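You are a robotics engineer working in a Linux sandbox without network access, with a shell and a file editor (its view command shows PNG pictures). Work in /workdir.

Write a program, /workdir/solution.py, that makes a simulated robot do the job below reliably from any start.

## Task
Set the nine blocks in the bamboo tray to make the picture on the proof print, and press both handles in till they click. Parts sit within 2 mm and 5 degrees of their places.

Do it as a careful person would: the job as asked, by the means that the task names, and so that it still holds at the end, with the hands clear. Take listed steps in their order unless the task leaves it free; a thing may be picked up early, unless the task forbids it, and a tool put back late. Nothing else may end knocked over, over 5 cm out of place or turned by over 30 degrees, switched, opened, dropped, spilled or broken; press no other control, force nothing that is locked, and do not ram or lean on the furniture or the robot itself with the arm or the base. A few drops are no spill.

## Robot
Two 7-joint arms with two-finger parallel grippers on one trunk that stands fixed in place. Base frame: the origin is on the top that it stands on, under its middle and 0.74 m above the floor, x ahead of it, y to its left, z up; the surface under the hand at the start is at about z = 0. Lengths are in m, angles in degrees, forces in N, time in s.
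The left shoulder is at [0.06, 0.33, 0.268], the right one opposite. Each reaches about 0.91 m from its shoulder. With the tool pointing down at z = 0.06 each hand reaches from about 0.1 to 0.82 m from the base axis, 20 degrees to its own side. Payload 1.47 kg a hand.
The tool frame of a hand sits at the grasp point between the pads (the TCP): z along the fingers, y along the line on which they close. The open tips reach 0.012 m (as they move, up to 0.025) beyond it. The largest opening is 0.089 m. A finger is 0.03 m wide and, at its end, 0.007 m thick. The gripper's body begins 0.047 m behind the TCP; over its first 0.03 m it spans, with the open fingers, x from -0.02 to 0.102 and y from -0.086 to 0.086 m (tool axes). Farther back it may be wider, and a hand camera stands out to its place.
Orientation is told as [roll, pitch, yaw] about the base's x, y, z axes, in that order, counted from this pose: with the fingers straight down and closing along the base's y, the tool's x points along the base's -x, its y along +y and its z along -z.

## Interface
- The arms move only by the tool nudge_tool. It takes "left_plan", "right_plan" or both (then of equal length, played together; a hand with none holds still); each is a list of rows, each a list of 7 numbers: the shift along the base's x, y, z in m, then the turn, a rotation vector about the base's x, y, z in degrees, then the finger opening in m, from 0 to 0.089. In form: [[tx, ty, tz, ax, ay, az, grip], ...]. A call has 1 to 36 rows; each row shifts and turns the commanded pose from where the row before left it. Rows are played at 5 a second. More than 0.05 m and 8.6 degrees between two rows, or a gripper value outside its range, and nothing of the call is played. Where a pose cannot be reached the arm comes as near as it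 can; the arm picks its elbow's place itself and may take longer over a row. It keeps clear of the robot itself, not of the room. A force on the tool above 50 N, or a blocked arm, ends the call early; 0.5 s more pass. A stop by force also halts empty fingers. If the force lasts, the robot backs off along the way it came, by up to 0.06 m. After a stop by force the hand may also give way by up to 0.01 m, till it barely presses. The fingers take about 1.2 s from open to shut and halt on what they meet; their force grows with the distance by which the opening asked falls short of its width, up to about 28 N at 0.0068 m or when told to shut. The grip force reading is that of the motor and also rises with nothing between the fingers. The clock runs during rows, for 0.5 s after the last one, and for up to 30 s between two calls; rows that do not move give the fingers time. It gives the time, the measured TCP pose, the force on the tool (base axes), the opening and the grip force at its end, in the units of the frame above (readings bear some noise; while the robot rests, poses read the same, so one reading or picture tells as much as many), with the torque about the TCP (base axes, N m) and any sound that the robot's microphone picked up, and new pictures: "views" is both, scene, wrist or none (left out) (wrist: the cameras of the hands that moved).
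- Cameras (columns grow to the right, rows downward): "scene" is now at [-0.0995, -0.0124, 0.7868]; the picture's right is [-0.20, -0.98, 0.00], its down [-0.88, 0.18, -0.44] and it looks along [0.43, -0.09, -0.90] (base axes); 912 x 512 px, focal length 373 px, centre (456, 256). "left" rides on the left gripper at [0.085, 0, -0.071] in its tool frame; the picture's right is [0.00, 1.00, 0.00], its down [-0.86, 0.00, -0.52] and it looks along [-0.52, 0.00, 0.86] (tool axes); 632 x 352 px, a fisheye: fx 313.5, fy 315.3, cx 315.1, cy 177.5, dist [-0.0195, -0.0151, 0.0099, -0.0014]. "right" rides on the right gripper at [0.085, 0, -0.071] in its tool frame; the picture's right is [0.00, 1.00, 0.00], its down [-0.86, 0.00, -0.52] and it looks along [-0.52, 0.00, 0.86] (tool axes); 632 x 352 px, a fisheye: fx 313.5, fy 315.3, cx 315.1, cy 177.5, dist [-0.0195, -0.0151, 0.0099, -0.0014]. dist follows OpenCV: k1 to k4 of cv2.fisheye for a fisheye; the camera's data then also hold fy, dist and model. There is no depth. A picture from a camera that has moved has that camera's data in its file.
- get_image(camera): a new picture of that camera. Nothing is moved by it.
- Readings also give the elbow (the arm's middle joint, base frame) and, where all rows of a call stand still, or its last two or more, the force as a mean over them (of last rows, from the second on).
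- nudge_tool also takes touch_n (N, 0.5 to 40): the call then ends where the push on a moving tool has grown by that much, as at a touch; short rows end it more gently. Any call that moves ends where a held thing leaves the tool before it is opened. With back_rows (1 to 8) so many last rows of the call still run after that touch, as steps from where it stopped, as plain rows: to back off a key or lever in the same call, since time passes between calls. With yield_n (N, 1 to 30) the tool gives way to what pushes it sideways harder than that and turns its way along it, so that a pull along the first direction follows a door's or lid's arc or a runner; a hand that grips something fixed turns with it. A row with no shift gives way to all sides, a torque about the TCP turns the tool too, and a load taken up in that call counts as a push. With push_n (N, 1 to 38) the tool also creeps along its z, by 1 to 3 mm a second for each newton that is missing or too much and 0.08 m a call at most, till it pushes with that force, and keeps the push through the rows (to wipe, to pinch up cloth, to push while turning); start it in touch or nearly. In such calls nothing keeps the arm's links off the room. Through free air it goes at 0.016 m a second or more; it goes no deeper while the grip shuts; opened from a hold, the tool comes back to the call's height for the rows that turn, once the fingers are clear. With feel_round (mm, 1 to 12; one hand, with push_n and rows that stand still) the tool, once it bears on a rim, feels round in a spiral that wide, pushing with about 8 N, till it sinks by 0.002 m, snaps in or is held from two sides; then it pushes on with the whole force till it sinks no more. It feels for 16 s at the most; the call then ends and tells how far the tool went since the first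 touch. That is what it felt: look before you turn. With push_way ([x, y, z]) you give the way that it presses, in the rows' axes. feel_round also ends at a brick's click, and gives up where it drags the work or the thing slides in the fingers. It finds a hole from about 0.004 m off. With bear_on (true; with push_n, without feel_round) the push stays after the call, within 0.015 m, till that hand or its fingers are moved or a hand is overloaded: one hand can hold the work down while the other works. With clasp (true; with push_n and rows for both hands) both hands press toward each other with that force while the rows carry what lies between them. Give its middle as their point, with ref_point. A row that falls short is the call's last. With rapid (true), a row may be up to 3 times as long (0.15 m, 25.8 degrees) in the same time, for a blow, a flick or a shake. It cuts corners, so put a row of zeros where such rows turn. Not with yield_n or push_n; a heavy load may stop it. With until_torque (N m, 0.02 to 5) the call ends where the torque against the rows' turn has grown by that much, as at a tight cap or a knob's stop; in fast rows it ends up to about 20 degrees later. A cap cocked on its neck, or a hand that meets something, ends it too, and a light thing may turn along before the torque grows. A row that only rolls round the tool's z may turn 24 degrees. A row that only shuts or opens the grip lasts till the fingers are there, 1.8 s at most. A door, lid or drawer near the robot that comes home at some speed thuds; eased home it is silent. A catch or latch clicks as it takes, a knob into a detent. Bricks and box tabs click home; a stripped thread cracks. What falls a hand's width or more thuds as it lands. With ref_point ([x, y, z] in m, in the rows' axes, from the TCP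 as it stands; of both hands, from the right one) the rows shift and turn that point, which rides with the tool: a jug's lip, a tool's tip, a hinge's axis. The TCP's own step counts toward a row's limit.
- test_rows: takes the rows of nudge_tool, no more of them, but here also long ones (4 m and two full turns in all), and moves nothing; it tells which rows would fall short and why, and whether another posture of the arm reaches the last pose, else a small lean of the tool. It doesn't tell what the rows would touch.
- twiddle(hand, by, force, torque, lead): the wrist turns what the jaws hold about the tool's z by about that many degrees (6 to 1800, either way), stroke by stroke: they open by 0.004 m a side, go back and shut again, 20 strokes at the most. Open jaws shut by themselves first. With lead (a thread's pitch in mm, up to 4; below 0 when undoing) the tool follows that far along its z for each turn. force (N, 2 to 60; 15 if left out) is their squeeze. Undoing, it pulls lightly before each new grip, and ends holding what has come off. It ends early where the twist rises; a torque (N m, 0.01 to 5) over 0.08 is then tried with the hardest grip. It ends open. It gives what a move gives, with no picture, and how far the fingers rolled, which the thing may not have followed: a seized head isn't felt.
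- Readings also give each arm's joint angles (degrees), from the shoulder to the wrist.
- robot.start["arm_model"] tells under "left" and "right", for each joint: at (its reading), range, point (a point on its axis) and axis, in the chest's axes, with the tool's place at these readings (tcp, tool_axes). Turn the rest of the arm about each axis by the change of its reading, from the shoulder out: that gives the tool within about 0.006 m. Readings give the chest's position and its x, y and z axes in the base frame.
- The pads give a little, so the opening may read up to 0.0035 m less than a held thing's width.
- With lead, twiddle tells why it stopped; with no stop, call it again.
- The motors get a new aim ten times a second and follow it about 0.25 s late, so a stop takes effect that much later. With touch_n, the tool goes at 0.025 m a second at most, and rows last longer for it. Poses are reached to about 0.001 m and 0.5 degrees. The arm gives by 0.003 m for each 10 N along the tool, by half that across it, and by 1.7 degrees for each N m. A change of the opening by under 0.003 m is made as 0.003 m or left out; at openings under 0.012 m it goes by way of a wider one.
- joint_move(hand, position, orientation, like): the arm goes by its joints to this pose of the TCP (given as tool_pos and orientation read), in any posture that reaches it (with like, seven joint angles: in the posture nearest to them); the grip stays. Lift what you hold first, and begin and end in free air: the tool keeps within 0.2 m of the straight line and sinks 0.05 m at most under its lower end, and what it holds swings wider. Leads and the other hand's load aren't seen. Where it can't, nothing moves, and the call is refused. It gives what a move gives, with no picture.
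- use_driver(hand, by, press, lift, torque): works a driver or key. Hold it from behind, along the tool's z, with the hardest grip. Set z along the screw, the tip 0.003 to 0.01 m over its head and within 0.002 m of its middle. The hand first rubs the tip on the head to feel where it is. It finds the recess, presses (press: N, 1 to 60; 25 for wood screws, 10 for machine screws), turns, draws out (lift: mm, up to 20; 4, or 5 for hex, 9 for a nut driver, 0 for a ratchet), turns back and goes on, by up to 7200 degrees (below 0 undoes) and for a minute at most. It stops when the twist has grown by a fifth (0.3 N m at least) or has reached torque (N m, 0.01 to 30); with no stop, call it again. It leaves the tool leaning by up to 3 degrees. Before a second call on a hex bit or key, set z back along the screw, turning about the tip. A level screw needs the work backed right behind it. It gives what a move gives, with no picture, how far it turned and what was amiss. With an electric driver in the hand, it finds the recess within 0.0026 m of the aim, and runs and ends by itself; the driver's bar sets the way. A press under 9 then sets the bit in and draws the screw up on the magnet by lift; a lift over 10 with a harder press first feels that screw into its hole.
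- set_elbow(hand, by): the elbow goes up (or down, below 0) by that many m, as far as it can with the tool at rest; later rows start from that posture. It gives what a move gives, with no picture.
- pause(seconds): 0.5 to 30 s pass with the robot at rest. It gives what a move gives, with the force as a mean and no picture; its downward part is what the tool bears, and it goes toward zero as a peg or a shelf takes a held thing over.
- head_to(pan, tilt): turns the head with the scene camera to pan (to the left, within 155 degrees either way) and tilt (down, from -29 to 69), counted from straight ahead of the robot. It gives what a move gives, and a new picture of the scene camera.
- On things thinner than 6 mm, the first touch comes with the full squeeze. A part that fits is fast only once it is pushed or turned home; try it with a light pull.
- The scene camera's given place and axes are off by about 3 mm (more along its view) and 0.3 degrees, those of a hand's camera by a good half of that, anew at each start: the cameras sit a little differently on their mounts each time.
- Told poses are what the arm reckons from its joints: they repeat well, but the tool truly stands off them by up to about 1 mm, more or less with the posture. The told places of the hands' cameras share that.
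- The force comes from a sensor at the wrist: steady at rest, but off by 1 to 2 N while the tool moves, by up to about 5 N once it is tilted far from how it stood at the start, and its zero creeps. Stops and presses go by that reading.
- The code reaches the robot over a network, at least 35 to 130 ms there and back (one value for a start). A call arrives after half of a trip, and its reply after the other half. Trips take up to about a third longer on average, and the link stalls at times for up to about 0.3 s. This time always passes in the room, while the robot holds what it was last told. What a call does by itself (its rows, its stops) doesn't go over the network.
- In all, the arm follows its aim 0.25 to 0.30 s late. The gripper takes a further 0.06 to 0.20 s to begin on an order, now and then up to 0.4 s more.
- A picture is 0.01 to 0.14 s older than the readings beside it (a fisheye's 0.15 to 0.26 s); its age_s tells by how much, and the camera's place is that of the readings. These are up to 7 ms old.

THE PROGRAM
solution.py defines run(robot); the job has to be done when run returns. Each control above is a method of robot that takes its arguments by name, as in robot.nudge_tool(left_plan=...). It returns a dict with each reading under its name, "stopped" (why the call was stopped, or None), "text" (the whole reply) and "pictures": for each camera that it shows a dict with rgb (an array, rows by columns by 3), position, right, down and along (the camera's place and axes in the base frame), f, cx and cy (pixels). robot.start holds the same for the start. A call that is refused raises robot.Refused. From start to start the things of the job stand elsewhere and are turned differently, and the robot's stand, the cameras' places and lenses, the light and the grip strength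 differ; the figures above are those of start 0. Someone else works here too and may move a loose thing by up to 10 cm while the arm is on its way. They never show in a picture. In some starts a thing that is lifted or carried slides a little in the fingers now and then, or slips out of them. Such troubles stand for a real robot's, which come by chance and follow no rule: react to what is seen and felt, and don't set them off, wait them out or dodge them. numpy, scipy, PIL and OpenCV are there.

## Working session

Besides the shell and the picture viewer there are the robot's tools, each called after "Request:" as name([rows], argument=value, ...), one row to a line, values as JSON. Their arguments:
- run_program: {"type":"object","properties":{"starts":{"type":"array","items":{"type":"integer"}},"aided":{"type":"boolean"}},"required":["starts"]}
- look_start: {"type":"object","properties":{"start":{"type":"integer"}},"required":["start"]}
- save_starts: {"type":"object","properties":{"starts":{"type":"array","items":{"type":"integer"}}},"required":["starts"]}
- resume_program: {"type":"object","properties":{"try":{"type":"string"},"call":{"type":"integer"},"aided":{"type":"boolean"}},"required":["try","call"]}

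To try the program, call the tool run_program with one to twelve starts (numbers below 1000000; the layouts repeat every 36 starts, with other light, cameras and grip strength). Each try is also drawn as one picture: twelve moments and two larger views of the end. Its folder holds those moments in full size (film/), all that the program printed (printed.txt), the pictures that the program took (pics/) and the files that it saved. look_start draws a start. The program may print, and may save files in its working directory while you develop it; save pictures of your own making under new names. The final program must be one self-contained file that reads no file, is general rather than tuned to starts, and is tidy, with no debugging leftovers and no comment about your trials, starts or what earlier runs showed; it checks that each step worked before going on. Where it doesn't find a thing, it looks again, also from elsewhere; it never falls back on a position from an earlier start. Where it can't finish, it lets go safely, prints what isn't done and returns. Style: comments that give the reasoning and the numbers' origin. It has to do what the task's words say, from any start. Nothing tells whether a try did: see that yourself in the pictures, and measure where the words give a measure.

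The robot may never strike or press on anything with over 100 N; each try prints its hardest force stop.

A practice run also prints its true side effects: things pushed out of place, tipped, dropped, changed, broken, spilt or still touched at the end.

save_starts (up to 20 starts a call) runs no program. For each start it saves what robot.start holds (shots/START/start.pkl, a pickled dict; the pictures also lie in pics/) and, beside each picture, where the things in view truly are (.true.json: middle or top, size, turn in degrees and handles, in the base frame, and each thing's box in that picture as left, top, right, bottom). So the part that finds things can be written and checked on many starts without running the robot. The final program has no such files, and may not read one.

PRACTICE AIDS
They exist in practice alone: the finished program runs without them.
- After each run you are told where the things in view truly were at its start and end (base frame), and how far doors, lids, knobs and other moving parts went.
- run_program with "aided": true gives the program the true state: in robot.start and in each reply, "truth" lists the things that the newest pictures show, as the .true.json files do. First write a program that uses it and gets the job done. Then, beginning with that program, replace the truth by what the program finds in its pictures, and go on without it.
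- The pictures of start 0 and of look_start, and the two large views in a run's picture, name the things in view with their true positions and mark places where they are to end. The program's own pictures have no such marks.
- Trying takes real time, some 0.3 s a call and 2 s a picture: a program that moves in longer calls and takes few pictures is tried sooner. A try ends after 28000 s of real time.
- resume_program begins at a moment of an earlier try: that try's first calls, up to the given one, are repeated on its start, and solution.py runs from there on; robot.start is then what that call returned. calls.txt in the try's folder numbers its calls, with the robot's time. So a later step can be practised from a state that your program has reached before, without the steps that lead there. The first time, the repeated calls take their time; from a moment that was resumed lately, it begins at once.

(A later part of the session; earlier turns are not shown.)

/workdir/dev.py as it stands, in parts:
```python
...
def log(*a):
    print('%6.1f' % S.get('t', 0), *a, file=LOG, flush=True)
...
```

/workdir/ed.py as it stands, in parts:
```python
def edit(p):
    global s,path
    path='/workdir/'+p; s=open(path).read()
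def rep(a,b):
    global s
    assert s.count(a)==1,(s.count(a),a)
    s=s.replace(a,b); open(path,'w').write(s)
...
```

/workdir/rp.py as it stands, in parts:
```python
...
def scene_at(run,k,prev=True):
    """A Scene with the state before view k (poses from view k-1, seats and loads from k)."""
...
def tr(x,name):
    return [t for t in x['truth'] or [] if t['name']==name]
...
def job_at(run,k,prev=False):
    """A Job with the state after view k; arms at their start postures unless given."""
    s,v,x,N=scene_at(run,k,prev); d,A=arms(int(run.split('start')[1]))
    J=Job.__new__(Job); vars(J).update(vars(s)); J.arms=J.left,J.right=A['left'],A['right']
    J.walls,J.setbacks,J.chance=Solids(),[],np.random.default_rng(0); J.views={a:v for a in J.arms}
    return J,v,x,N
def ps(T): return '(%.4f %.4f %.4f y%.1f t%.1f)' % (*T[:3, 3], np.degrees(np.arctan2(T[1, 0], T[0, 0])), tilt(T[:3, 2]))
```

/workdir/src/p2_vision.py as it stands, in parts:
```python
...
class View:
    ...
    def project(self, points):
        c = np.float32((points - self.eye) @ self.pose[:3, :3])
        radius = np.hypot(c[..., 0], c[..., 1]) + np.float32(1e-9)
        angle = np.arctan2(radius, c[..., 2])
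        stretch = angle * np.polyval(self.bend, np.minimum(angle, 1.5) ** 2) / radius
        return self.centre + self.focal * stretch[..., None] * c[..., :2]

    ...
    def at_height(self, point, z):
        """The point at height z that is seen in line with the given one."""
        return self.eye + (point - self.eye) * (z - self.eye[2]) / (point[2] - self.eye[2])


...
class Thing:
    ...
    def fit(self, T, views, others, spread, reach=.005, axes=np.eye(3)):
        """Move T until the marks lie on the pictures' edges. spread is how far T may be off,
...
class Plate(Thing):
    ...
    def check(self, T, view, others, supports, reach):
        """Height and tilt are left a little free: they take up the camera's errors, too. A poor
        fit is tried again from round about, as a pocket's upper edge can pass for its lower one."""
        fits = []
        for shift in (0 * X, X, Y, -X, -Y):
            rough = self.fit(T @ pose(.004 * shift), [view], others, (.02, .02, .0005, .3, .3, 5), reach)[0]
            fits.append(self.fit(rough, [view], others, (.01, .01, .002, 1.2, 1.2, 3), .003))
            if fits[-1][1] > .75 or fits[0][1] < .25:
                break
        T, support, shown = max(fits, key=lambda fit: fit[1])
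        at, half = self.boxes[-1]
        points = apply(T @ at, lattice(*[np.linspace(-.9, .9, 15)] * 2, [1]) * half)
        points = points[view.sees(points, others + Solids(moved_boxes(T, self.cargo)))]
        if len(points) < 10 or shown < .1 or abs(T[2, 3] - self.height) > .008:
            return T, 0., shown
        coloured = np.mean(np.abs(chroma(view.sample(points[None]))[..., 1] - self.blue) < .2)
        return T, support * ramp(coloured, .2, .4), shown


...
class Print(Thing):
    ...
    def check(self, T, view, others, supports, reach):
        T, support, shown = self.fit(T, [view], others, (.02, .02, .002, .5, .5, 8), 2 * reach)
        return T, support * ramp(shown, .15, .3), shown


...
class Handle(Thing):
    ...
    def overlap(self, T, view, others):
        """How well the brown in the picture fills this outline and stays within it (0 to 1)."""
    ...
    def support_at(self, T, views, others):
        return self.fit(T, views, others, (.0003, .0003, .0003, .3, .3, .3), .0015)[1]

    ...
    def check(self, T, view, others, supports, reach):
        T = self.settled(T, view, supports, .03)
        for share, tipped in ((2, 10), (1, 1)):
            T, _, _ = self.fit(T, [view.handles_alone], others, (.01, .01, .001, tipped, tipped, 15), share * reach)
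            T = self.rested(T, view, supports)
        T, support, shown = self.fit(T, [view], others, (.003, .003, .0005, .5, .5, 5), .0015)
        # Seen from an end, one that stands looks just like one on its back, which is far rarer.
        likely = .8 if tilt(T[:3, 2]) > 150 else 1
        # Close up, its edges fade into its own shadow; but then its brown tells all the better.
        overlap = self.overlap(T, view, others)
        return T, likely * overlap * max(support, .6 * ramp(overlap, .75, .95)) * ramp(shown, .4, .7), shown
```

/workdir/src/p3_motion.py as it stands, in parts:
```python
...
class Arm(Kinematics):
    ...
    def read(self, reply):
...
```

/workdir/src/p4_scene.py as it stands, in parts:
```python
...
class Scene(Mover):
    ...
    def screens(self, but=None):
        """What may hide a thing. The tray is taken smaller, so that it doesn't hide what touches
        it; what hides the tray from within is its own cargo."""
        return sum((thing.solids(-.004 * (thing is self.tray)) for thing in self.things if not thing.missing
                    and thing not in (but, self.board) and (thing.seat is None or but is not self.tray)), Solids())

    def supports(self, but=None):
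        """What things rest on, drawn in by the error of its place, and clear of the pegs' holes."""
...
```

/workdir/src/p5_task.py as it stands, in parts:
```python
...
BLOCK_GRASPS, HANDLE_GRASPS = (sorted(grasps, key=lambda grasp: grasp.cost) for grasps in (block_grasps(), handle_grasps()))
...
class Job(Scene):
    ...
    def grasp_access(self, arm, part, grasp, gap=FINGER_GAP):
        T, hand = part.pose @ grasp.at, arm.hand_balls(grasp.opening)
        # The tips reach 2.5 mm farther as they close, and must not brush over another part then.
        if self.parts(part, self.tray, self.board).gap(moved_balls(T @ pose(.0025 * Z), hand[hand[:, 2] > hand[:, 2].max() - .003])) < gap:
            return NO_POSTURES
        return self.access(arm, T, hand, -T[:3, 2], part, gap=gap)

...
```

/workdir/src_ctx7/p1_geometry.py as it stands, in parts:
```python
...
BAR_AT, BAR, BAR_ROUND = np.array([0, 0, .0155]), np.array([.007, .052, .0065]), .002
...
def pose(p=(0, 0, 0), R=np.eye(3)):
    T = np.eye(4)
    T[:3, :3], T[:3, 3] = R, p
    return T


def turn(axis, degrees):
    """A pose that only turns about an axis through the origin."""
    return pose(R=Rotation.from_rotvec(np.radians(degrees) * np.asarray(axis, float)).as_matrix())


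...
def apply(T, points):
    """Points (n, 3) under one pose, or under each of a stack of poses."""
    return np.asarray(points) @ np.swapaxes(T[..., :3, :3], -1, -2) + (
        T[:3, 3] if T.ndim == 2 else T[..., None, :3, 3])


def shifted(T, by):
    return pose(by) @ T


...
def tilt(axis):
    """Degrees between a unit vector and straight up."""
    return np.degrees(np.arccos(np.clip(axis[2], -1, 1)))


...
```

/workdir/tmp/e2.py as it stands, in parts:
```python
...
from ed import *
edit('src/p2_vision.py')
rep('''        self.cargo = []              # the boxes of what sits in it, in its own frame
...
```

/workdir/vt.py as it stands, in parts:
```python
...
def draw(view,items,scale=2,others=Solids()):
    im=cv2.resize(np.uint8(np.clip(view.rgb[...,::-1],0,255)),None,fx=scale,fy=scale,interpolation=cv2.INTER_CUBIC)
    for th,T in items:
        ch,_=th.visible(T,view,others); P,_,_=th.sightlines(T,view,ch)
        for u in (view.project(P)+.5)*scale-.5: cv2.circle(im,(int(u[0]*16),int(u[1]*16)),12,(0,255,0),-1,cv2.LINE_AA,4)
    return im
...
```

View /workdir/tmp/a.jpg

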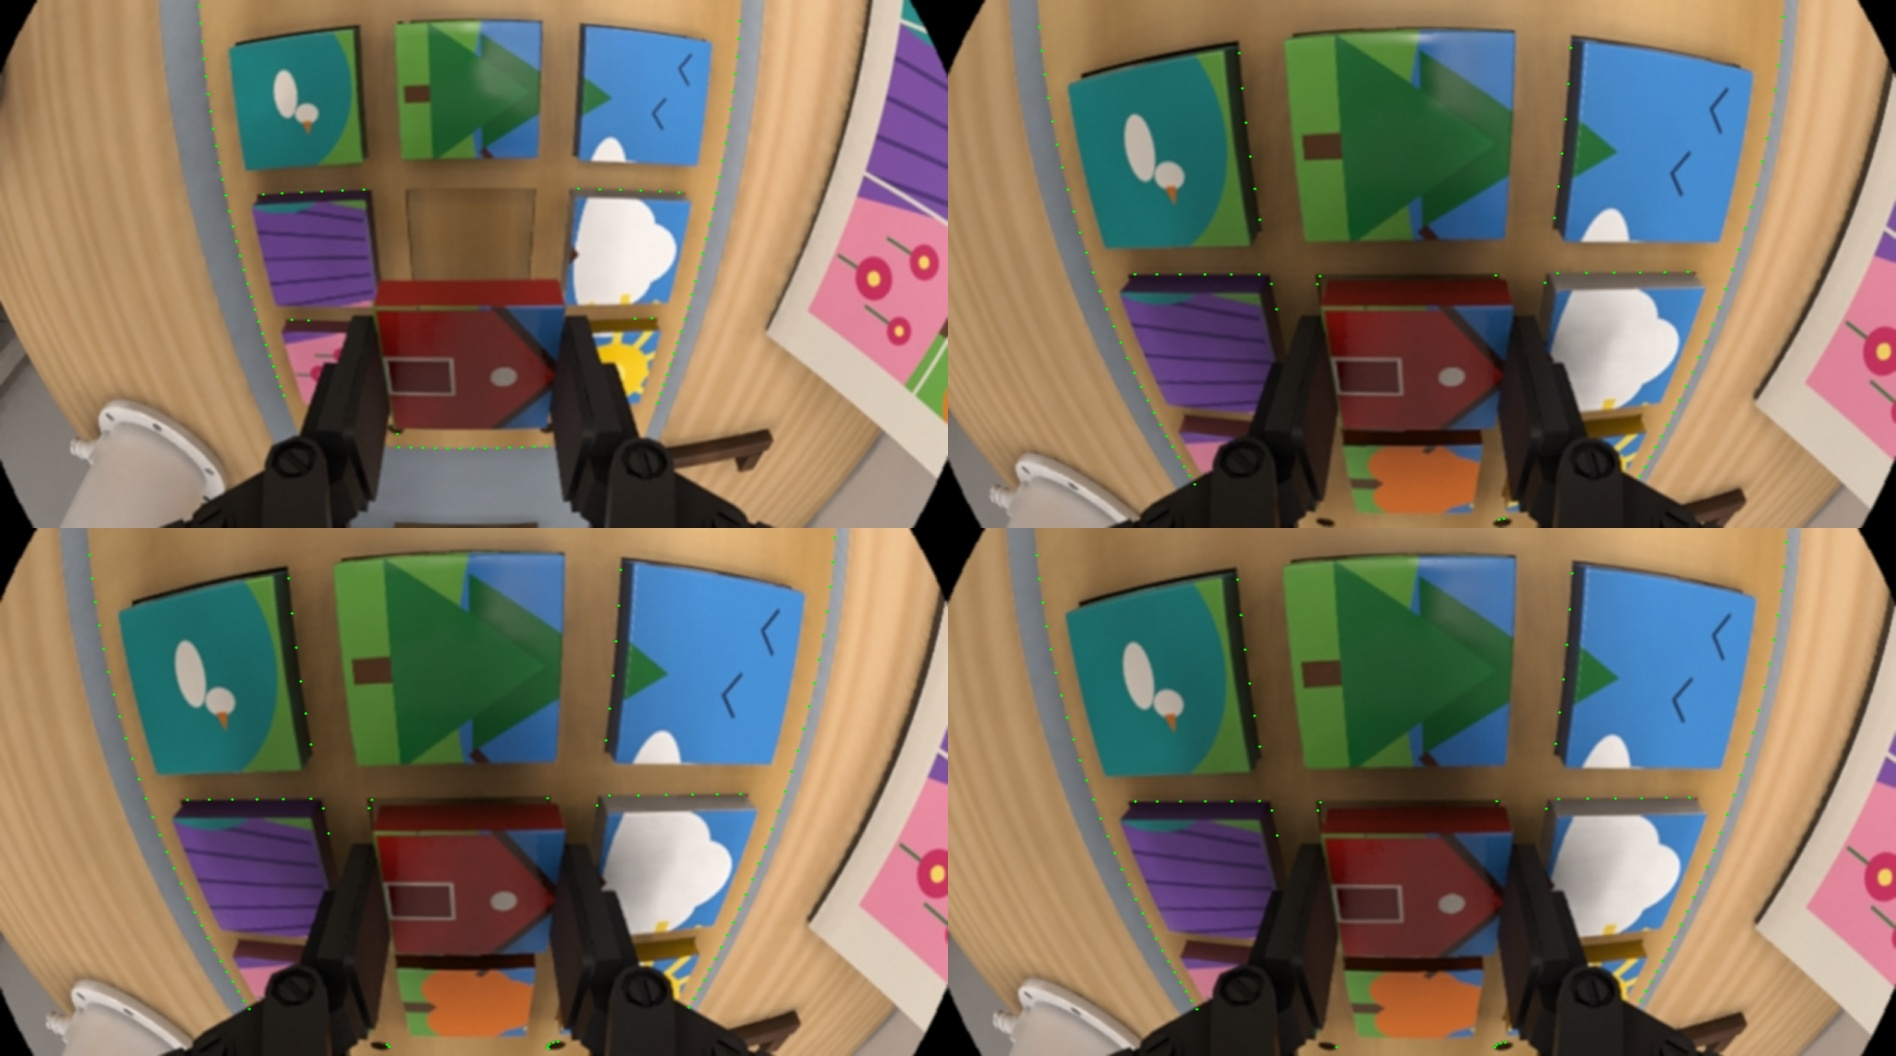

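```bash
cd /workdir && awk '$1>690 && $1<1330' runs/027_start56/log.txt | cut -c1-220 | head -110
```

```text
 702.8   PROUD [0.7 0.6 0.4 1.1 0.7 0.3 1.2 0.9 0.5]
 702.8 == PICK handle 2
 710.6 view 62 call 448 right eye [ 0.435 -0.197  0.211] 0.5s MOVED 8 board(0.3140 -0.3780 0.0210 y-91.8 t0.0)
 713.8 view 63 call 451 right eye [ 0.398 -0.197  0.158] 2.5s LOST handle 2
 721.2 view 64 call 455 right eye [ 0.429 -0.127  0.297] 0.4s found handle 2(0.4513 -0.2377 0.0133 y0.0 t108.0)err -1.7 0.3 -2.7 yaw 0.0 tilt 115
 725.7 view 65 call 459 right eye [ 0.412 -0.278  0.205] 0.4s
 728.7 view 66 call 462 right eye [ 0.397 -0.277  0.158] 2.5s LOST handle 2
 736.5 view 67 call 466 right eye [ 0.424 -0.128  0.298] 0.4s found handle 2(0.4509 -0.2375 0.0134 y0.1 t108.0)err -2.1 0.5 -2.6 yaw 0.1 tilt 115
 742.0 view 68 call 470 right eye [ 0.412 -0.277  0.205] 0.4s
 745.2 view 69 call 473 right eye [ 0.397 -0.277  0.158] 0.3s
 751.5 view 70 call 478 right eye [ 0.433 -0.198  0.211] 0.3s
 754.5 view 71 call 481 right eye [ 0.397 -0.198  0.158] 2.4s LOST handle 2
 762.5 view 72 call 485 right eye [ 0.528 -0.155  0.297] 2.6s
 768.2 view 73 call 488 right eye [ 0.47  -0.127  0.297] 0.5s found handle 2(0.4512 -0.2378 0.0134 y-0.0 t108.0)err -1.8 0.2 -2.6 yaw -0.0 tilt 115
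 774.1 view 74 call 492 right eye [ 0.413 -0.277  0.205] 0.4s
 777.3 view 75 call 495 right eye [ 0.398 -0.278  0.158] 2.6s LOST handle 2
 781.5   TROUBLE the hands could not get at the handle 2
 784.5 view 76 call 499 right eye [ 0.366 -0.164  0.297] 0.4s found handle 2(0.4512 -0.2373 0.0135 y0.4 t108.0)err -1.8 0.7 -2.5 yaw 0.4 tilt 115
 784.5 == PICK handle 1
 794.8 view 77 call 505 right eye [ 0.221 -0.214  0.182] 0.3s MOVED 7 board(0.3169 -0.3866 0.0210 y-91.8 t0.0)
 797.6 view 78 call 508 right eye [ 0.225 -0.211  0.136] 0.3s
 797.6   close_on right handle 1 (0.1529 -0.1767 0.0125 y134.1 t90.0) err -0.1 0.3 -0.5 yaw -77.9 tilt 89 cost -300 yaw 90 lean 90 at [ 0.021 -0.04  -0.01 ] open 0.030
 805.0   HANDOVER from right
 818.1 view 79 call 520 left eye [0.463 0.166 0.232] 0.1s
 818.1   in hand change [-4.5 -1.  -0.1  0.2  3.1 -0.1] err -2.7 -1.5 -2.6 yaw 0.2 tilt 43 tray (0.3300 -0.0907 0.0250 y-91.7 t0.1)
 818.1   close_on left handle 1 (0.3183 0.0975 0.1064 y-114.8 t41.7) err -2.7 -1.5 -2.6 yaw 0.2 tilt 43 cost 0 yaw 0 lean 0 at [-0.     0.019  0.033] open 0.030
 834.8   handed; width 0.014 F [-0.2  0.   1. ]
 841.6 view 80 call 535 left eye [0.232 0.021 0.209] 0.5s MOVED 13 board(0.3131 -0.3777 0.0210 y-92.6 t0.0)
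 849.2   touch z 0.0785 off [ 0.4 -0.5 -2.8  0.2  0.2 -0.2] F [0.2 0.2 0.5] True
 856.2 view 81 call 544 right eye [ 0.329 -0.116  0.192] 0.1s
 857.5 view 82 call 546 left eye [0.234 0.023 0.147] 0.3s
 857.5   in hand change [ 2.2  1.8 -0.8 -0.  -0.2 -0.1] err -0.2 2.0 -2.8 yaw -0.2 tilt 1 tray (0.3301 -0.0915 0.0260 y-92.2 t0.2)
 857.5   in hand change [-0.1 -1.2 -0.9  0.  -0.  -0.1] err -0.1 0.8 -1.9 yaw -0.1 tilt 1 tray (0.3301 -0.0915 0.0260 y-92.2 t0.2)
 857.5   OFF [ 1.29 -2.47  1.17 -0.16 -0.04 -0.07]
 863.6   touch z 0.0762 off [ 0.4 -0.  -3.6  0.1  0.   0.1] F [ 0.1 -0.2 -0.2] True
 866.2 view 83 call 554 right eye [ 0.329 -0.116  0.192] 0.2s
 867.5 view 84 call 556 left eye [0.235 0.02  0.144] 0.4s
 867.5   drops in True
 870.9   PRESS (0.3341 0.0162 0.0411 y87.8 t0.2) err 0.1 0.2 -0.9 yaw -0.2 tilt 0
 875.8   HOLD jut -119 right (0.3825 -0.0502 0.1216 y1.9 t134.0) [-0.4  0.2 -0.4]
 878.8   CALL 565 nudge_tool ['heard: snap'] None [0.3342, 0.0159, 0.0877] [0.3824, -0.0501, 0.1217] [-1.3, 1.5, 13.9] [-0.4, 0.2, -0.4]
 880.2   SEAT handle 1 err 0.2 0.2 -0.9 yaw -0.2 tilt 0
 881.1 == PICK handle 2
 895.3 view 85 call 575 right eye [ 0.413 -0.277  0.204] 0.3s
 898.3 view 86 call 578 right eye [ 0.397 -0.278  0.158] 2.5s LOST handle 2
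 905.2 view 87 call 582 right eye [ 0.382 -0.327  0.297] 0.4s found handle 2(0.4509 -0.2376 0.0134 y0.5 t108.0)err -2.1 0.4 -2.6 yaw 0.5 tilt 115
 910.9 view 88 call 586 right eye [ 0.412 -0.198  0.205] 0.3s
 916.2 view 89 call 589 right eye [ 0.412 -0.342  0.298] 0.4s found handle 2(0.4512 -0.2366 0.0134 y0.1 t108.0)err -1.8 1.4 -2.6 yaw 0.1 tilt 115
 921.5 view 90 call 593 right eye [ 0.413 -0.277  0.205] 0.4s
 924.6 view 91 call 596 right eye [ 0.397 -0.279  0.158] 2.3s LOST handle 2
 931.9 view 92 call 600 right eye [ 0.427 -0.347  0.297] 0.4s found handle 2(0.4508 -0.2376 0.0136 y0.4 t108.0)err -2.2 0.4 -2.4 yaw 0.4 tilt 115
 938.4 view 93 call 604 right eye [ 0.412 -0.198  0.205] 0.3s
 941.4 view 94 call 607 right eye [ 0.397 -0.198  0.158] 2.5s LOST handle 2
 945.5   TROUBLE the hands could not get at the handle 2
 948.6 view 95 call 611 right eye [ 0.394 -0.335  0.297] 0.4s found handle 2(0.4513 -0.2376 0.0134 y0.4 t108.0)err -1.7 0.4 -2.6 yaw 0.4 tilt 115
 948.6 == PICK handle 2
 955.9 view 96 call 615 right eye [ 0.413 -0.277  0.205] 0.3s
 959.0 view 97 call 618 right eye [ 0.397 -0.278  0.157] 2.5s LOST handle 2
 966.6 view 98 call 622 right eye [ 0.473 -0.348  0.297] 0.5s MOVED 9 board(0.3127 -0.3720 0.0210 y-91.8 t0.0) found handle 2(0.4508 -0.2375 0.0135 y0.5 t108.0)err -2.2 0.5 -2.5 yaw 0.5 tilt 115
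 973.1 view 99 call 626 right eye [ 0.412 -0.199  0.205] 0.4s MOVED 9 board(0.3142 -0.3804 0.0210 y-91.8 t0.0)
 976.3 view 100 call 629 right eye [ 0.398 -0.198  0.158] 2.5s LOST handle 2
 984.6 view 101 call 633 right eye [ 0.515 -0.331  0.297] 0.4s found handle 2(0.4511 -0.2381 0.0132 y-0.3 t108.0)err -1.9 -0.1 -2.8 yaw -0.3 tilt 115
 991.1 view 102 call 637 right eye [ 0.413 -0.278  0.205] 0.4s
 994.2 view 103 call 640 right eye [ 0.397 -0.278  0.158] 2.5s LOST handle 2
1001.7 view 104 call 644 right eye [ 0.469 -0.349  0.297] 0.4s MOVED 7 board(0.3127 -0.3740 0.0210 y-91.8 t0.0) found handle 2(0.4512 -0.2380 0.0135 y-0.5 t108.0)err -1.8 -0.0 -2.5 yaw -0.5 tilt 115
1007.9 view 105 call 648 right eye [ 0.413 -0.198  0.205] 0.3s MOVED 6 board(0.3143 -0.3799 0.0210 y-91.8 t0.0)
1010.8 view 106 call 651 right eye [ 0.398 -0.197  0.158] 2.9s LOST handle 2
1019.1 view 107 call 655 right eye [ 0.443 -0.351  0.297] 0.5s found handle 2(0.4511 -0.2379 0.0136 y-0.3 t108.0)err -1.9 0.1 -2.4 yaw -0.3 tilt 115
1025.5 view 108 call 659 right eye [ 0.413 -0.197  0.205] 0.3s
1028.6 view 109 call 662 right eye [ 0.398 -0.197  0.158] 2.2s LOST handle 2
1032.4   TROUBLE the hands could not get at the handle 2
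1036.7 view 110 call 666 right eye [ 0.494 -0.343  0.297] 0.3s found handle 2(0.4513 -0.2380 0.0132 y-0.3 t108.0)err -1.7 0.0 -2.8 yaw -0.3 tilt 115
1036.7 == PICK handle 2
1043.9 view 111 call 670 right eye [ 0.413 -0.277  0.204] 0.4s
1047.0 view 112 call 673 right eye [ 0.397 -0.278  0.158] 2.7s LOST handle 2
1055.1 view 113 call 677 right eye [ 0.519 -0.327  0.297] 0.4s found handle 2(0.4509 -0.2375 0.0132 y0.2 t108.0)err -2.1 0.5 -2.8 yaw 0.2 tilt 115
1061.6 view 114 call 681 right eye [ 0.413 -0.278  0.205] 0.4s
1064.7 view 115 call 684 right eye [ 0.398 -0.278  0.158] 2.1s LOST handle 2
1072.1 view 116 call 688 right eye [ 0.422 -0.347  0.297] 0.5s found handle 2(0.4509 -0.2376 0.0131 y0.4 t108.0)err -2.1 0.4 -2.9 yaw 0.4 tilt 115
1078.4 view 117 call 692 right eye [ 0.413 -0.278  0.205] 0.4s
1081.5 view 118 call 695 right eye [ 0.397 -0.278  0.157] 2.5s LOST handle 2
1088.4 view 119 call 699 right eye [ 0.398 -0.337  0.297] 0.4s found handle 2(0.4508 -0.2377 0.0131 y0.3 t108.0)err -2.2 0.3 -2.9 yaw 0.3 tilt 115
1094.1 view 120 call 703 right eye [ 0.413 -0.278  0.205] 0.4s
1097.2 view 121 call 706 right eye [ 0.398 -0.278  0.158] 2.4s LOST handle 2
1104.8 view 122 call 710 right eye [ 0.421 -0.348  0.297] 0.5s found handle 2(0.4509 -0.2379 0.0132 y0.3 t108.0)err -2.1 0.1 -2.8 yaw 0.3 tilt 115
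1111.2 view 123 call 714 right eye [ 0.413 -0.278  0.205] 0.4s
1114.3 view 124 call 717 right eye [ 0.398 -0.278  0.158] 2.4s LOST handle 2
1118.4   TROUBLE the hands could not get at the handle 2
1121.5 view 125 call 721 right eye [ 0.382 -0.327  0.297] 0.4s found handle 2(0.4510 -0.2377 0.0133 y0.4 t108.0)err -2.0 0.3 -2.7 yaw 0.4 tilt 115
1121.5 == PICK handle 2
1128.9 view 126 call 725 right eye [ 0.413 -0.278  0.204] 0.2s
1131.8 view 127 call 728 right eye [ 0.397 -0.278  0.158] 2.4s LOST handle 2
1138.9 view 128 call 732 right eye [ 0.399 -0.337  0.298] 0.4s found handle 2(0.4507 -0.2374 0.0133 y0.3 t108.0)err -2.3 0.6 -2.7 yaw 0.3 tilt 115
1144.2 view 129 call 736 right eye [ 0.412 -0.278  0.205] 0.3s
1147.2 view 130 call 739 right eye [ 0.397 -0.279  0.157] 2.6s LOST handle 2
1154.8 view 131 call 743 right eye [ 0.452 -0.351  0.297] 0.5s found handle 2(0.4509 -0.2378 0.0132 y0.6 t108.0)err -2.1 0.2 -2.8 yaw 0.6 tilt 115
1161.0 view 132 call 747 right eye [ 0.413 -0.278  0.205] 0.4s
1164.1 view 133 call 750 right eye [ 0.397 -0.278  0.157] 2.5s LOST handle 2
1171.2 view 134 call 754 right eye [ 0.401 -0.339  0.297] 0.4s found handle 2(0.4509 -0.2377 0.0130 y0.2 t108.0)err -2.1 0.3 -3.0 yaw 0.2 tilt 115
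1177.0 view 135 call 758 right eye [ 0.412 -0.278  0.205] 0.4s
1180.1 view 136 call 761 right eye [ 0.397 -0.278  0.158] 2.4s LOST handle 2
1187.8 view 137 call 765 right eye [ 0.441 -0.35   0.297] 0.5s found handle 2(0.4508 -0.2377 0.0132 y0.2 t108.0)err -2.2 0.3 -2.8 yaw 0.2 tilt 115
1194.0 view 138 call 769 right eye [ 0.413 -0.278  0.205] 0.4s
1197.1 view 139 call 772 right eye [ 0.398 -0.278  0.158] 2.4s LOST handle 2
1201.2   TROUBLE the hands could not get at the handle 2
1205.3 view 140 call 776 right eye [ 0.532 -0.317  0.297] 0.4s found handle 2(0.4509 -0.2377 0.0132 y0.4 t108.0)err -2.1 0.3 -2.8 yaw 0.4 tilt 115
1205.3 == PICK handle 2
1214.4 view 141 call 780 right eye [ 0.412 -0.278  0.204] 0.4s
1217.5 view 142 call 783 right eye [ 0.398 -0.278  0.158] 2.6s LOST handle 2
1226.0 view 143 call 787 right eye [ 0.482 -0.347  0.297] 0.5s found handle 2(0.4508 -0.2375 0.0135 y0.6 t108.0)err -2.2 0.5 -2.5 yaw 0.6 tilt 115
```

```bash
cd /workdir && cat > tmp/t43.py <<'E'
import sys; sys.path.insert(0,'.')
from rp import *
run='027_start56'
ims=[]
for k in (64,65,66,63):
    s,v,x,N=scene_at(run,k); h=N['handle 2']
    if h.pose is None: continue
    T,q,sh=h.check(h.pose,v,s.screens(h),s.supports(),.004)
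    print(k,q,sh,ps(T),'overlap',h.overlap(T,v,s.screens(h)),'support',h.support_at(T,[v],s.screens(h)))
    im=draw(v,[(h,T)],3,s.screens(h)); u=(v.project(T[:3,3])*3).astype(int); im=cv2.copyMakeBorder(im,300,300,400,400,0)
    ims.append(im[u[1]:u[1]+600,u[0]:u[0]+800])
cv2.imwrite('tmp/a.jpg',np.vstack([np.hstack(ims[:2]),np.hstack(ims[2:])]))
print(tr(x,'tray handle'))
E
OMP_NUM_THREADS=1 python3 tmp/t43.py; awk '$1>1226 && $1<1330' runs/027_start56/log.txt | cut -c1-200 | head -30
```

```text
64 0.7386825234146333 1.0 (0.4516 -0.2380 0.0133 y-179.9 t108.0) overlap 0.9266713427642582 support 0.7977573777343462
65 0.6445172770048065 0.9369369369369369 (0.4509 -0.2375 0.0134 y-179.7 t108.0) overlap 0.9346193972811615 support 0.6894358729647857
66 0.4240959141723831 0.8018867924528302 (0.4504 -0.2375 0.0134 y180.0 t108.0) overlap 0.871069370284306 support 0.4856944004224905
63 0.40651831116583786 0.8018867924528302 (0.4509 -0.2376 0.0135 y179.2 t108.0) overlap 0.869053162058458 support 0.4669543267207084
[{'name': 'tray handle', 'centre': [0.453, -0.238, 0.016], 'size': [0.014, 0.104, 0.044], 'yaw': 0.0, 'tilt': 115, 'foot_top_z': [0.0, 0.031]}, {'name': 'tray handle', 'centre': [0.153, -0.177, 0.013], 'size': [0.014, 0.104, 0.044], 'yaw': -148.0, 'tilt': 89, 'foot_top_z': [-0.001, 0.026]}]
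1233.1 view 144 call 791 right eye [ 0.411 -0.198  0.205] 0.4s
1236.2 view 145 call 794 right eye [ 0.398 -0.197  0.157] 2.6s LOST handle 2
1244.7 view 146 call 798 right eye [ 0.53  -0.319  0.297] 2.8s
1251.3 view 147 call 801 right eye [ 0.406 -0.341  0.298] 0.5s found handle 2(0.4514 -0.2378 0.0133 y-0.6 t108.0)err -1.6 0.2 -2.7 yaw -0.6 tilt 115
1257.2 view 148 call 805 right eye [ 0.413 -0.277  0.204] 0.4s
1260.3 view 149 call 808 right eye [ 0.397 -0.278  0.158] 2.5s LOST handle 2
1268.0 view 150 call 812 right eye [ 0.457 -0.35   0.297] 0.5s found handle 2(0.4506 -0.2375 0.0135 y0.2 t108.0)err -2.4 0.5 -2.5 yaw 0.2 tilt 115
1274.5 view 151 call 816 right eye [ 0.412 -0.198  0.205] 0.4s
1277.6 view 152 call 819 right eye [ 0.398 -0.198  0.157] 0.4s
1277.6   close_on right handle 2 (0.4509 -0.2380 0.0150 y-0.1 t114.0) err -2.1 -0.0 -1.0 yaw -0.1 tilt 115 cost -300 yaw 90 lean 90 at [-0.021  0.04  -0.01 ] open 0.030
1285.8   HANDOVER from right
1299.1 view 153 call 831 left eye [0.422 0.053 0.234] 0.2s
1299.1   in hand change [ 1.6 -0.3 -0.4  0.1 -2.3  0. ] err 0.4 -0.5 -2.2 yaw -0.3 tilt 46 tray (0.3311 -0.0920 0.0266 y-92.3 t0.1)
1299.1   close_on left handle 2 (0.3814 -0.1015 0.1108 y114.7 t42.7) err 0.4 -0.5 -2.2 yaw -0.3 tilt 46 cost 0 yaw 180 lean 0 at [-0.    -0.019  0.033] open 0.030
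1311.7   handed; width 0.014 F [ 1.5 -0.3  1.3]
1322.2 view 154 call 845 left eye [ 0.225 -0.195  0.209] 0.2s
1329.2   touch z 0.0806 off [-0.3  0.1 -0.8  0.  -0.  -0.1] F [0.1 0.3 0.7] True
```

View /workdir/tmp/a.jpg

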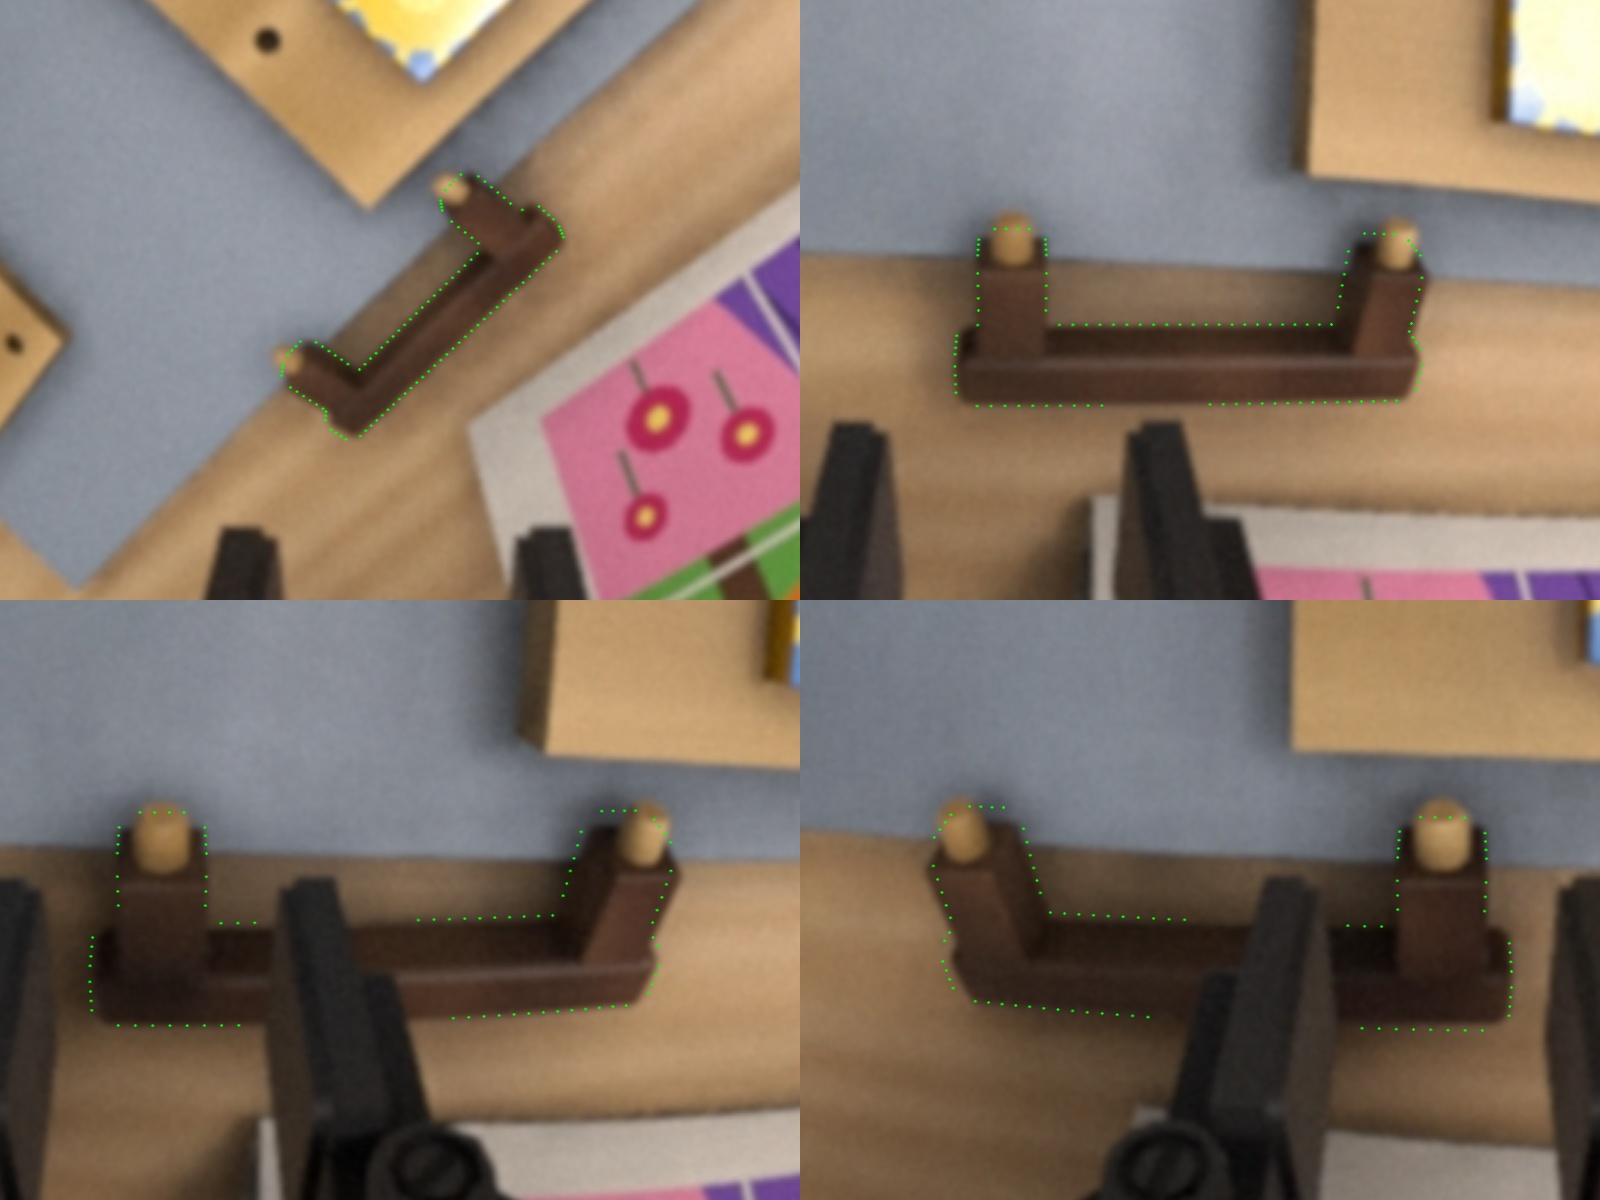

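```bash
cd /workdir && cat tmp/t36.py; cat > tmp/t44.py <<'E'
import sys; sys.path.insert(0,'.')
from rp import *
run='027_start56'
for k in (64,65,66,63,71,145):
    s,v,x,N=scene_at(run,k); h=N['handle 2']
    T,q,sh=h.check(h.pose,v,s.screens(h),s.supports(),.004)
    for sp in (3,6,10):
        T2=h.fit(T,[v.handles_alone],s.screens(h),(.003,.003,.002,sp,sp,5),.003)[0]
        for nm,T0 in(('direct',T),('brown',T2)):
            T3,sup,_=h.fit(T0,[v],s.screens(h),(.003,.003,.002,sp,sp,5),.002)
            print(k,'q %.2f'%q,sp,nm,ps(T3),'sup %.2f ov %.2f'%(sup,h.overlap(T3,v,s.screens(h))))
j,v,x,N=job_at(run,64); h=N['handle 2']
n=0
for g in HANDLE_GRASPS:
    q,c=j.grasp_access(j.right,h,g)
    if len(q): print('%.0f %.0f'%(g.cost,c.min()),g.at[:3,3],g.opening)
E
OMP_NUM_THREADS=1 python3 tmp/t44.py
```

```text
import sys; sys.path.insert(0,'/workdir')
from rp import *
import re,random
random.seed(int(sys.argv[1]))
old="""
def oldq(self,T,view,others):
    pass
"""
stats=collections.Counter()
runs=sorted(glob.glob('runs/023_start*'))[int(sys.argv[1])::2]
for r in runs:
    run=r.split('/')[1]; n=len(glob.glob(r+'/v*.pkl'))
    L=open(r+'/log.txt').read().split('\n')
    near=[int(re.search(r'view (\d+)',L[i-j]).group(1)) for i,l in enumerate(L) if 'close_on' in l and 'handle' in l and 'HANDOVER' not in L[i-3]+L[i-4] for j in (1,2) if ' view ' in L[i-j]]
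    for k in list(range(3,8))+near+random.sample(range(10,60),3):
        s,v,x,N=scene_at(run,k,False)
        if s.board.missing or any(h.in_hand is not None for h in s.handles): continue
        TH=[t for t in x['truth'] if t['name']=='tray handle']
        for h in s.handles:
            if h.seat is None: h.missing=True; h.pose=None
        h=[h for h in s.handles if h.seat is None]
        if not h: continue
        h=h[0]; top=TopView(v,.022,s.print.solids()); others=s.screens(h); res=[]
        for T in h.guesses(v,top):
            T,q,shown=h.check(T,v,others,s.supports(),.005)
            if shown<.25 or v.pixel(T[:3,3])>FAR: continue
            ov=h.overlap(T,v,others); sup=h.fit(T,[v],others,(.003,.003,.0005,.5,.5,5),.0015)[1]
            qo=q/max(sup,.6*ramp(ov,.75,.95),1e-6)*sup
            c=min(TH,key=lambda t:np.linalg.norm(t['centre']-T[:3,3])) if TH else None
            d=np.linalg.norm(c['centre']-T[:3,3]) if c else 1
            res.append((qo,q,id(c) if d<.04 else 0,d<.009 and abs(c['tilt']-tilt(T[:3,2]))<28,d))
        for g in set(a[2] for a in res):
            for w,nm in((0,'old'),(1,'new')):
                b=max((a for a in res if a[2]==g),key=lambda a:a[w])
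                kind='none' if b[w]<=.5 else 'good' if b[3] else 'BAD'
                if g or kind=='BAD': stats[nm,kind,'near' if v.eye[2]<.22 else 'far']+=1
                if kind=='BAD': print(run,k,nm,np.round(b[:2],2),'%.3f'%b[4],flush=True)
print(sorted(stats.items()))
64 q 0.74 3 direct (0.4516 -0.2380 0.0130 y179.3 t108.0) sup 0.81 ov 0.93
64 q 0.74 3 brown (0.4515 -0.2380 0.0131 y179.4 t107.7) sup 0.80 ov 0.93
64 q 0.74 6 direct (0.4516 -0.2380 0.0130 y179.0 t108.1) sup 0.81 ov 0.93
64 q 0.74 6 brown (0.4515 -0.2380 0.0133 y179.5 t107.2) sup 0.79 ov 0.93
64 q 0.74 10 direct (0.4516 -0.2381 0.0129 y178.9 t108.2) sup 0.81 ov 0.93
64 q 0.74 10 brown (0.4514 -0.2380 0.0134 y179.4 t107.1) sup 0.79 ov 0.92
65 q 0.64 3 direct (0.4511 -0.2374 0.0121 y-179.9 t106.2) sup 0.72 ov 0.93
65 q 0.64 3 brown (0.4511 -0.2374 0.0120 y179.0 t105.9) sup 0.72 ov 0.93
65 q 0.64 6 direct (0.4507 -0.2374 0.0122 y179.7 t103.7) sup 0.72 ov 0.92
65 q 0.64 6 brown (0.4509 -0.2376 0.0114 y171.5 t103.6) sup 0.69 ov 0.92
65 q 0.64 10 direct (0.4503 -0.2374 0.0125 y178.5 t101.6) sup 0.70 ov 0.91
65 q 0.64 10 brown (0.4500 -0.2373 0.0131 y164.1 t100.0) sup 0.71 ov 0.90
66 q 0.42 3 direct (0.4509 -0.2377 0.0125 y-179.1 t108.4) sup 0.54 ov 0.87
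66 q 0.42 3 brown (0.4498 -0.2371 0.0143 y173.2 t107.5) sup 0.59 ov 0.85
66 q 0.42 6 direct (0.4516 -0.2372 0.0120 y177.3 t110.2) sup 0.55 ov 0.89
66 q 0.42 6 brown (0.4525 -0.2371 0.0136 y178.5 t117.2) sup 0.68 ov 0.91
66 q 0.42 10 direct (0.4498 -0.2372 0.0133 y171.0 t105.3) sup 0.59 ov 0.85
66 q 0.42 10 brown (0.4525 -0.2371 0.0136 y178.5 t117.2) sup 0.67 ov 0.91
63 q 0.41 3 direct (0.4505 -0.2376 0.0144 y179.8 t108.1) sup 0.48 ov 0.86
63 q 0.41 3 brown (0.4505 -0.2376 0.0144 y-179.8 t108.5) sup 0.47 ov 0.87
63 q 0.41 6 direct (0.4510 -0.2376 0.0140 y179.5 t109.6) sup 0.48 ov 0.88
63 q 0.41 6 brown (0.4504 -0.2376 0.0145 y180.0 t108.4) sup 0.48 ov 0.86
63 q 0.41 10 direct (0.4523 -0.2375 0.0128 y-179.2 t115.0) sup 0.63 ov 0.90
63 q 0.41 10 brown (0.4524 -0.2375 0.0127 y-179.1 t115.4) sup 0.64 ov 0.90
71 q 0.42 3 direct (0.4509 -0.2377 0.0135 y178.3 t107.2) sup 0.48 ov 0.86
71 q 0.42 3 brown (0.4498 -0.2377 0.0143 y-175.3 t107.5) sup 0.56 ov 0.83
71 q 0.42 6 direct (0.4508 -0.2377 0.0134 y178.5 t106.5) sup 0.48 ov 0.86
71 q 0.42 6 brown (0.4498 -0.2377 0.0141 y-174.9 t106.9) sup 0.56 ov 0.84
71 q 0.42 10 direct (0.4508 -0.2377 0.0133 y178.6 t106.2) sup 0.48 ov 0.86
71 q 0.42 10 brown (0.4541 -0.2375 0.0132 y179.6 t120.4) sup 0.61 ov 0.93
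145 q 0.41 3 direct (0.4501 -0.2382 0.0135 y-175.8 t107.6) sup 0.54 ov 0.84
145 q 0.41 3 brown (0.4500 -0.2382 0.0144 y-175.7 t108.9) sup 0.55 ov 0.85
145 q 0.41 6 direct (0.4515 -0.2381 0.0127 y-177.9 t111.6) sup 0.57 ov 0.88
145 q 0.41 6 brown (0.4511 -0.2382 0.0144 y-177.4 t113.6) sup 0.53 ov 0.89
145 q 0.41 10 direct (0.4520 -0.2381 0.0125 y-178.3 t113.4) sup 0.61 ov 0.90
145 q 0.41 10 brown (0.4527 -0.2380 0.0122 y-179.0 t115.6) sup 0.65 ov 0.91
200 272 [-0.021 -0.04  -0.01 ] 0.03
240 268 [-0.021 -0.04  -0.01 ] 0.021
```

```bash
cd /workdir && cp -r src src_ctx8 && cat > tmp/ed1.py <<'E'
import sys; sys.path.insert(0,'.')
from ed import *
edit('src/p2_vision.py')
rep("""        T, support, shown = self.fit(T, [view], others, (.003, .003, .0005, .5, .5, 5), .0015)
""","""        # One that leans on an edge may do so more steeply than on supports that are drawn in.
        leaning = 5 < tilt(T[:3, 2]) - 90 < 40
        starts = [T @ pose(BAR_AT) @ turn(Y, roll) @ pose(-BAR_AT) for roll in ((0, 7, -7) if leaning else (0,))]
        T, support, shown = max((self.fit(start, [view], others, (.003, .003, .0005, .5, .5, 5), .0015) for start in starts),
                                key=lambda fit: fit[1])
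""")
rep("np.linspace(-.9, .9, 15)] * 2, [1]) * half)","np.linspace(-.9, .9, 31)] * 2, [1]) * half)")
E
python3 tmp/ed1.py; cat > tmp/t44.py <<'E'
import sys; sys.path.insert(0,'.')
from rp import *
run='027_start56'
for k in (64,65,66,63,71,145,149,142,86,88,89,91):
    s,v,x,N=scene_at(run,k); h=N['handle 2']
    T,q,sh=h.check(h.pose,v,s.screens(h),s.supports(),.004)
    print(k,'q %.2f'%q,ps(T))
E
OMP_NUM_THREADS=1 python3 tmp/t44.py; grep -h "found handle" runs/02[137]_*/log.txt | grep -o 'handle [12]([^)]*)err[^ft]*yaw [-0-9.]* tilt [0-9]*' | awk '{t=$6; sub(/\).*/,"",t); sub(/t/,"",t); print int(t+.5), $NF}' | sort -n | uniq -c | awk '$2!=90 || $3!=90' | tr '\n' ';'
```

```text
64 q 0.75 (0.4522 -0.2373 0.0149 y-179.8 t115.0)
65 q 0.64 (0.4505 -0.2374 0.0117 y179.8 t101.0)
66 q 0.46 (0.4500 -0.2370 0.0116 y179.7 t101.0)
63 q 0.44 (0.4517 -0.2376 0.0151 y179.0 t115.0)
71 q 0.43 (0.4507 -0.2377 0.0114 y179.2 t101.0)
145 q 0.46 (0.4510 -0.2380 0.0151 y-179.9 t115.0)
149 q 0.43 (0.4497 -0.2375 0.0114 y179.4 t101.0)
142 q 0.46 (0.4511 -0.2376 0.0151 y179.8 t115.0)
86 q 0.44 (0.4499 -0.2375 0.0113 y179.6 t101.0)
88 q 0.63 (0.4513 -0.2378 0.0133 y179.8 t108.0)
89 q 0.76 (0.4519 -0.2372 0.0150 y-179.3 t115.0)
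91 q 0.43 (0.4498 -0.2371 0.0116 y179.7 t101.0)
      5 0 0;      1 8 8;      1 8 9;      3 72 66;      1 78 66;      1 81 90;      1 84 84;      1 87 85;      2 87 88;      1 87 90;      1 90 88;      3 90 89;      1 90 91;      1 96 90;      1 99 89;      2 102 102;      1 102 108;      3 108 110;     27 108 115;      2 114 115;
```

```bash
cd /workdir && cp src_ctx8/p2_vision.py src/p2_vision.py && sed -i 's/np.linspace(-.9, .9, 15)\] \* 2, \[1\]) \* half)/np.linspace(-.9, .9, 31)] * 2, [1]) * half)/' src/p2_vision.py && diff src_ctx8/p2_vision.py src/p2_vision.py; cat > tmp/t45.py <<'E'
import sys; sys.path.insert(0,'/workdir')
from rp import *
import re
out=[]
runs=sorted(glob.glob('runs/02[37]_start*'))[int(sys.argv[1])::2]
for r in runs:
    run=r.split('/')[1]
    L=open(r+'/log.txt').read().split('\n')
    near=[(int(re.search(r'view (\d+)',L[i-j]).group(1)),re.search(r'handle \d',l)[0],j) for i,l in enumerate(L) if 'close_on' in l and 'handle' in l and 'HANDOVER' not in L[i-3]+L[i-4] for j in (1,2) if ' view ' in L[i-j]]
    for k,n,j in near:
        s,v,x,N=scene_at(run,k,False); h=N[n]
        if h.in_hand is not None: continue
        P=h.pose; res=[]
        for roll in (0,90,180,270):
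            T0=P@pose(BAR_AT)@turn(Y,roll)@pose(-BAR_AT)
            if roll: 
                T0=shifted(T0,v.at_height(apply(T0,BAR_AT),apply(T0,BAR_AT)[2]-apply(T0,h.outline[:,:3])[:,2].min()+apply(P,h.outline[:,:3])[:,2].min())-apply(T0,BAR_AT))
            T,q,sh=h.check(T0,v,s.screens(h),s.supports(),.004)
            res.append((q,h.overlap(T,v,s.screens(h))))
        print(run,k,j,'t%.0f'%tilt(P[:3,2]),' '.join('%.2f/%.2f'%a for a in res),flush=True)
E
export OMP_NUM_THREADS=1; python3 tmp/t45.py 0 > tmp/o0.txt & python3 tmp/t45.py 1 > tmp/o1.txt; wait; cat tmp/o0.txt tmp/o1.txt | awk '{split($5,a,"/"); m=0; for(i=6;i<=8;i++){split($i,b,"/"); if(b[1]>m){m=b[1];o=b[2]}}; print $3, a[1], a[2], m, o, $1, $2, $4}' > tmp/o.txt; wc -l tmp/o.txt; echo lowest right; sort -k2 -n tmp/o.txt | head -12; echo highest wrong; sort -k4 -n -r tmp/o.txt | head -12
```

```text
366c366
<         points = apply(T @ at, lattice(*[np.linspace(-.9, .9, 15)] * 2, [1]) * half)
---
>         points = apply(T @ at, lattice(*[np.linspace(-.9, .9, 31)] * 2, [1]) * half)
106 tmp/o.txt
lowest right
1 0.46 0.88 0.21 0.58 027_start56 152 t114
1 0.47 0.92 0.19 0.62 023_start28 95 t90
1 0.51 0.93 0.22 0.58 027_start45 85 t90
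1 0.52 0.89 0.18 0.62 027_start57 60 t90
2 0.56 0.95 0.32 0.70 027_start45 84 t90
1 0.57 0.89 0.21 0.58 027_start45 83 t90
1 0.57 0.95 0.22 0.85 027_start45 80 t90
2 0.57 0.96 0.22 0.61 027_start42 70 t90
2 0.57 0.96 0.23 0.59 023_start22 70 t90
1 0.58 0.96 0.18 0.57 027_start40 72 t90
1 0.58 0.97 0.22 0.59 027_start42 71 t90
2 0.58 0.96 0.22 0.61 027_start32 61 t90
highest wrong
2 0.68 0.99 0.47 0.98 027_start42 79 t0
1 0.65 1.00 0.47 0.98 027_start42 80 t0
2 0.86 0.98 0.41 0.80 027_start43 70 t90
2 0.86 0.99 0.40 0.81 027_start33 120 t90
2 0.73 0.97 0.40 0.93 027_start35 75 t0
1 0.60 0.91 0.40 0.68 023_start20 75 t102
2 0.83 0.97 0.37 0.79 027_start35 80 t90
2 0.80 0.99 0.37 0.82 027_start43 62 t90
2 0.71 1.00 0.36 0.62 023_start30 58 t90
2 0.78 0.99 0.35 0.65 023_start25 75 t90
2 0.67 0.99 0.35 0.64 023_start26 102 t90
2 0.65 0.99 0.35 0.60 023_start30 64 t90
```

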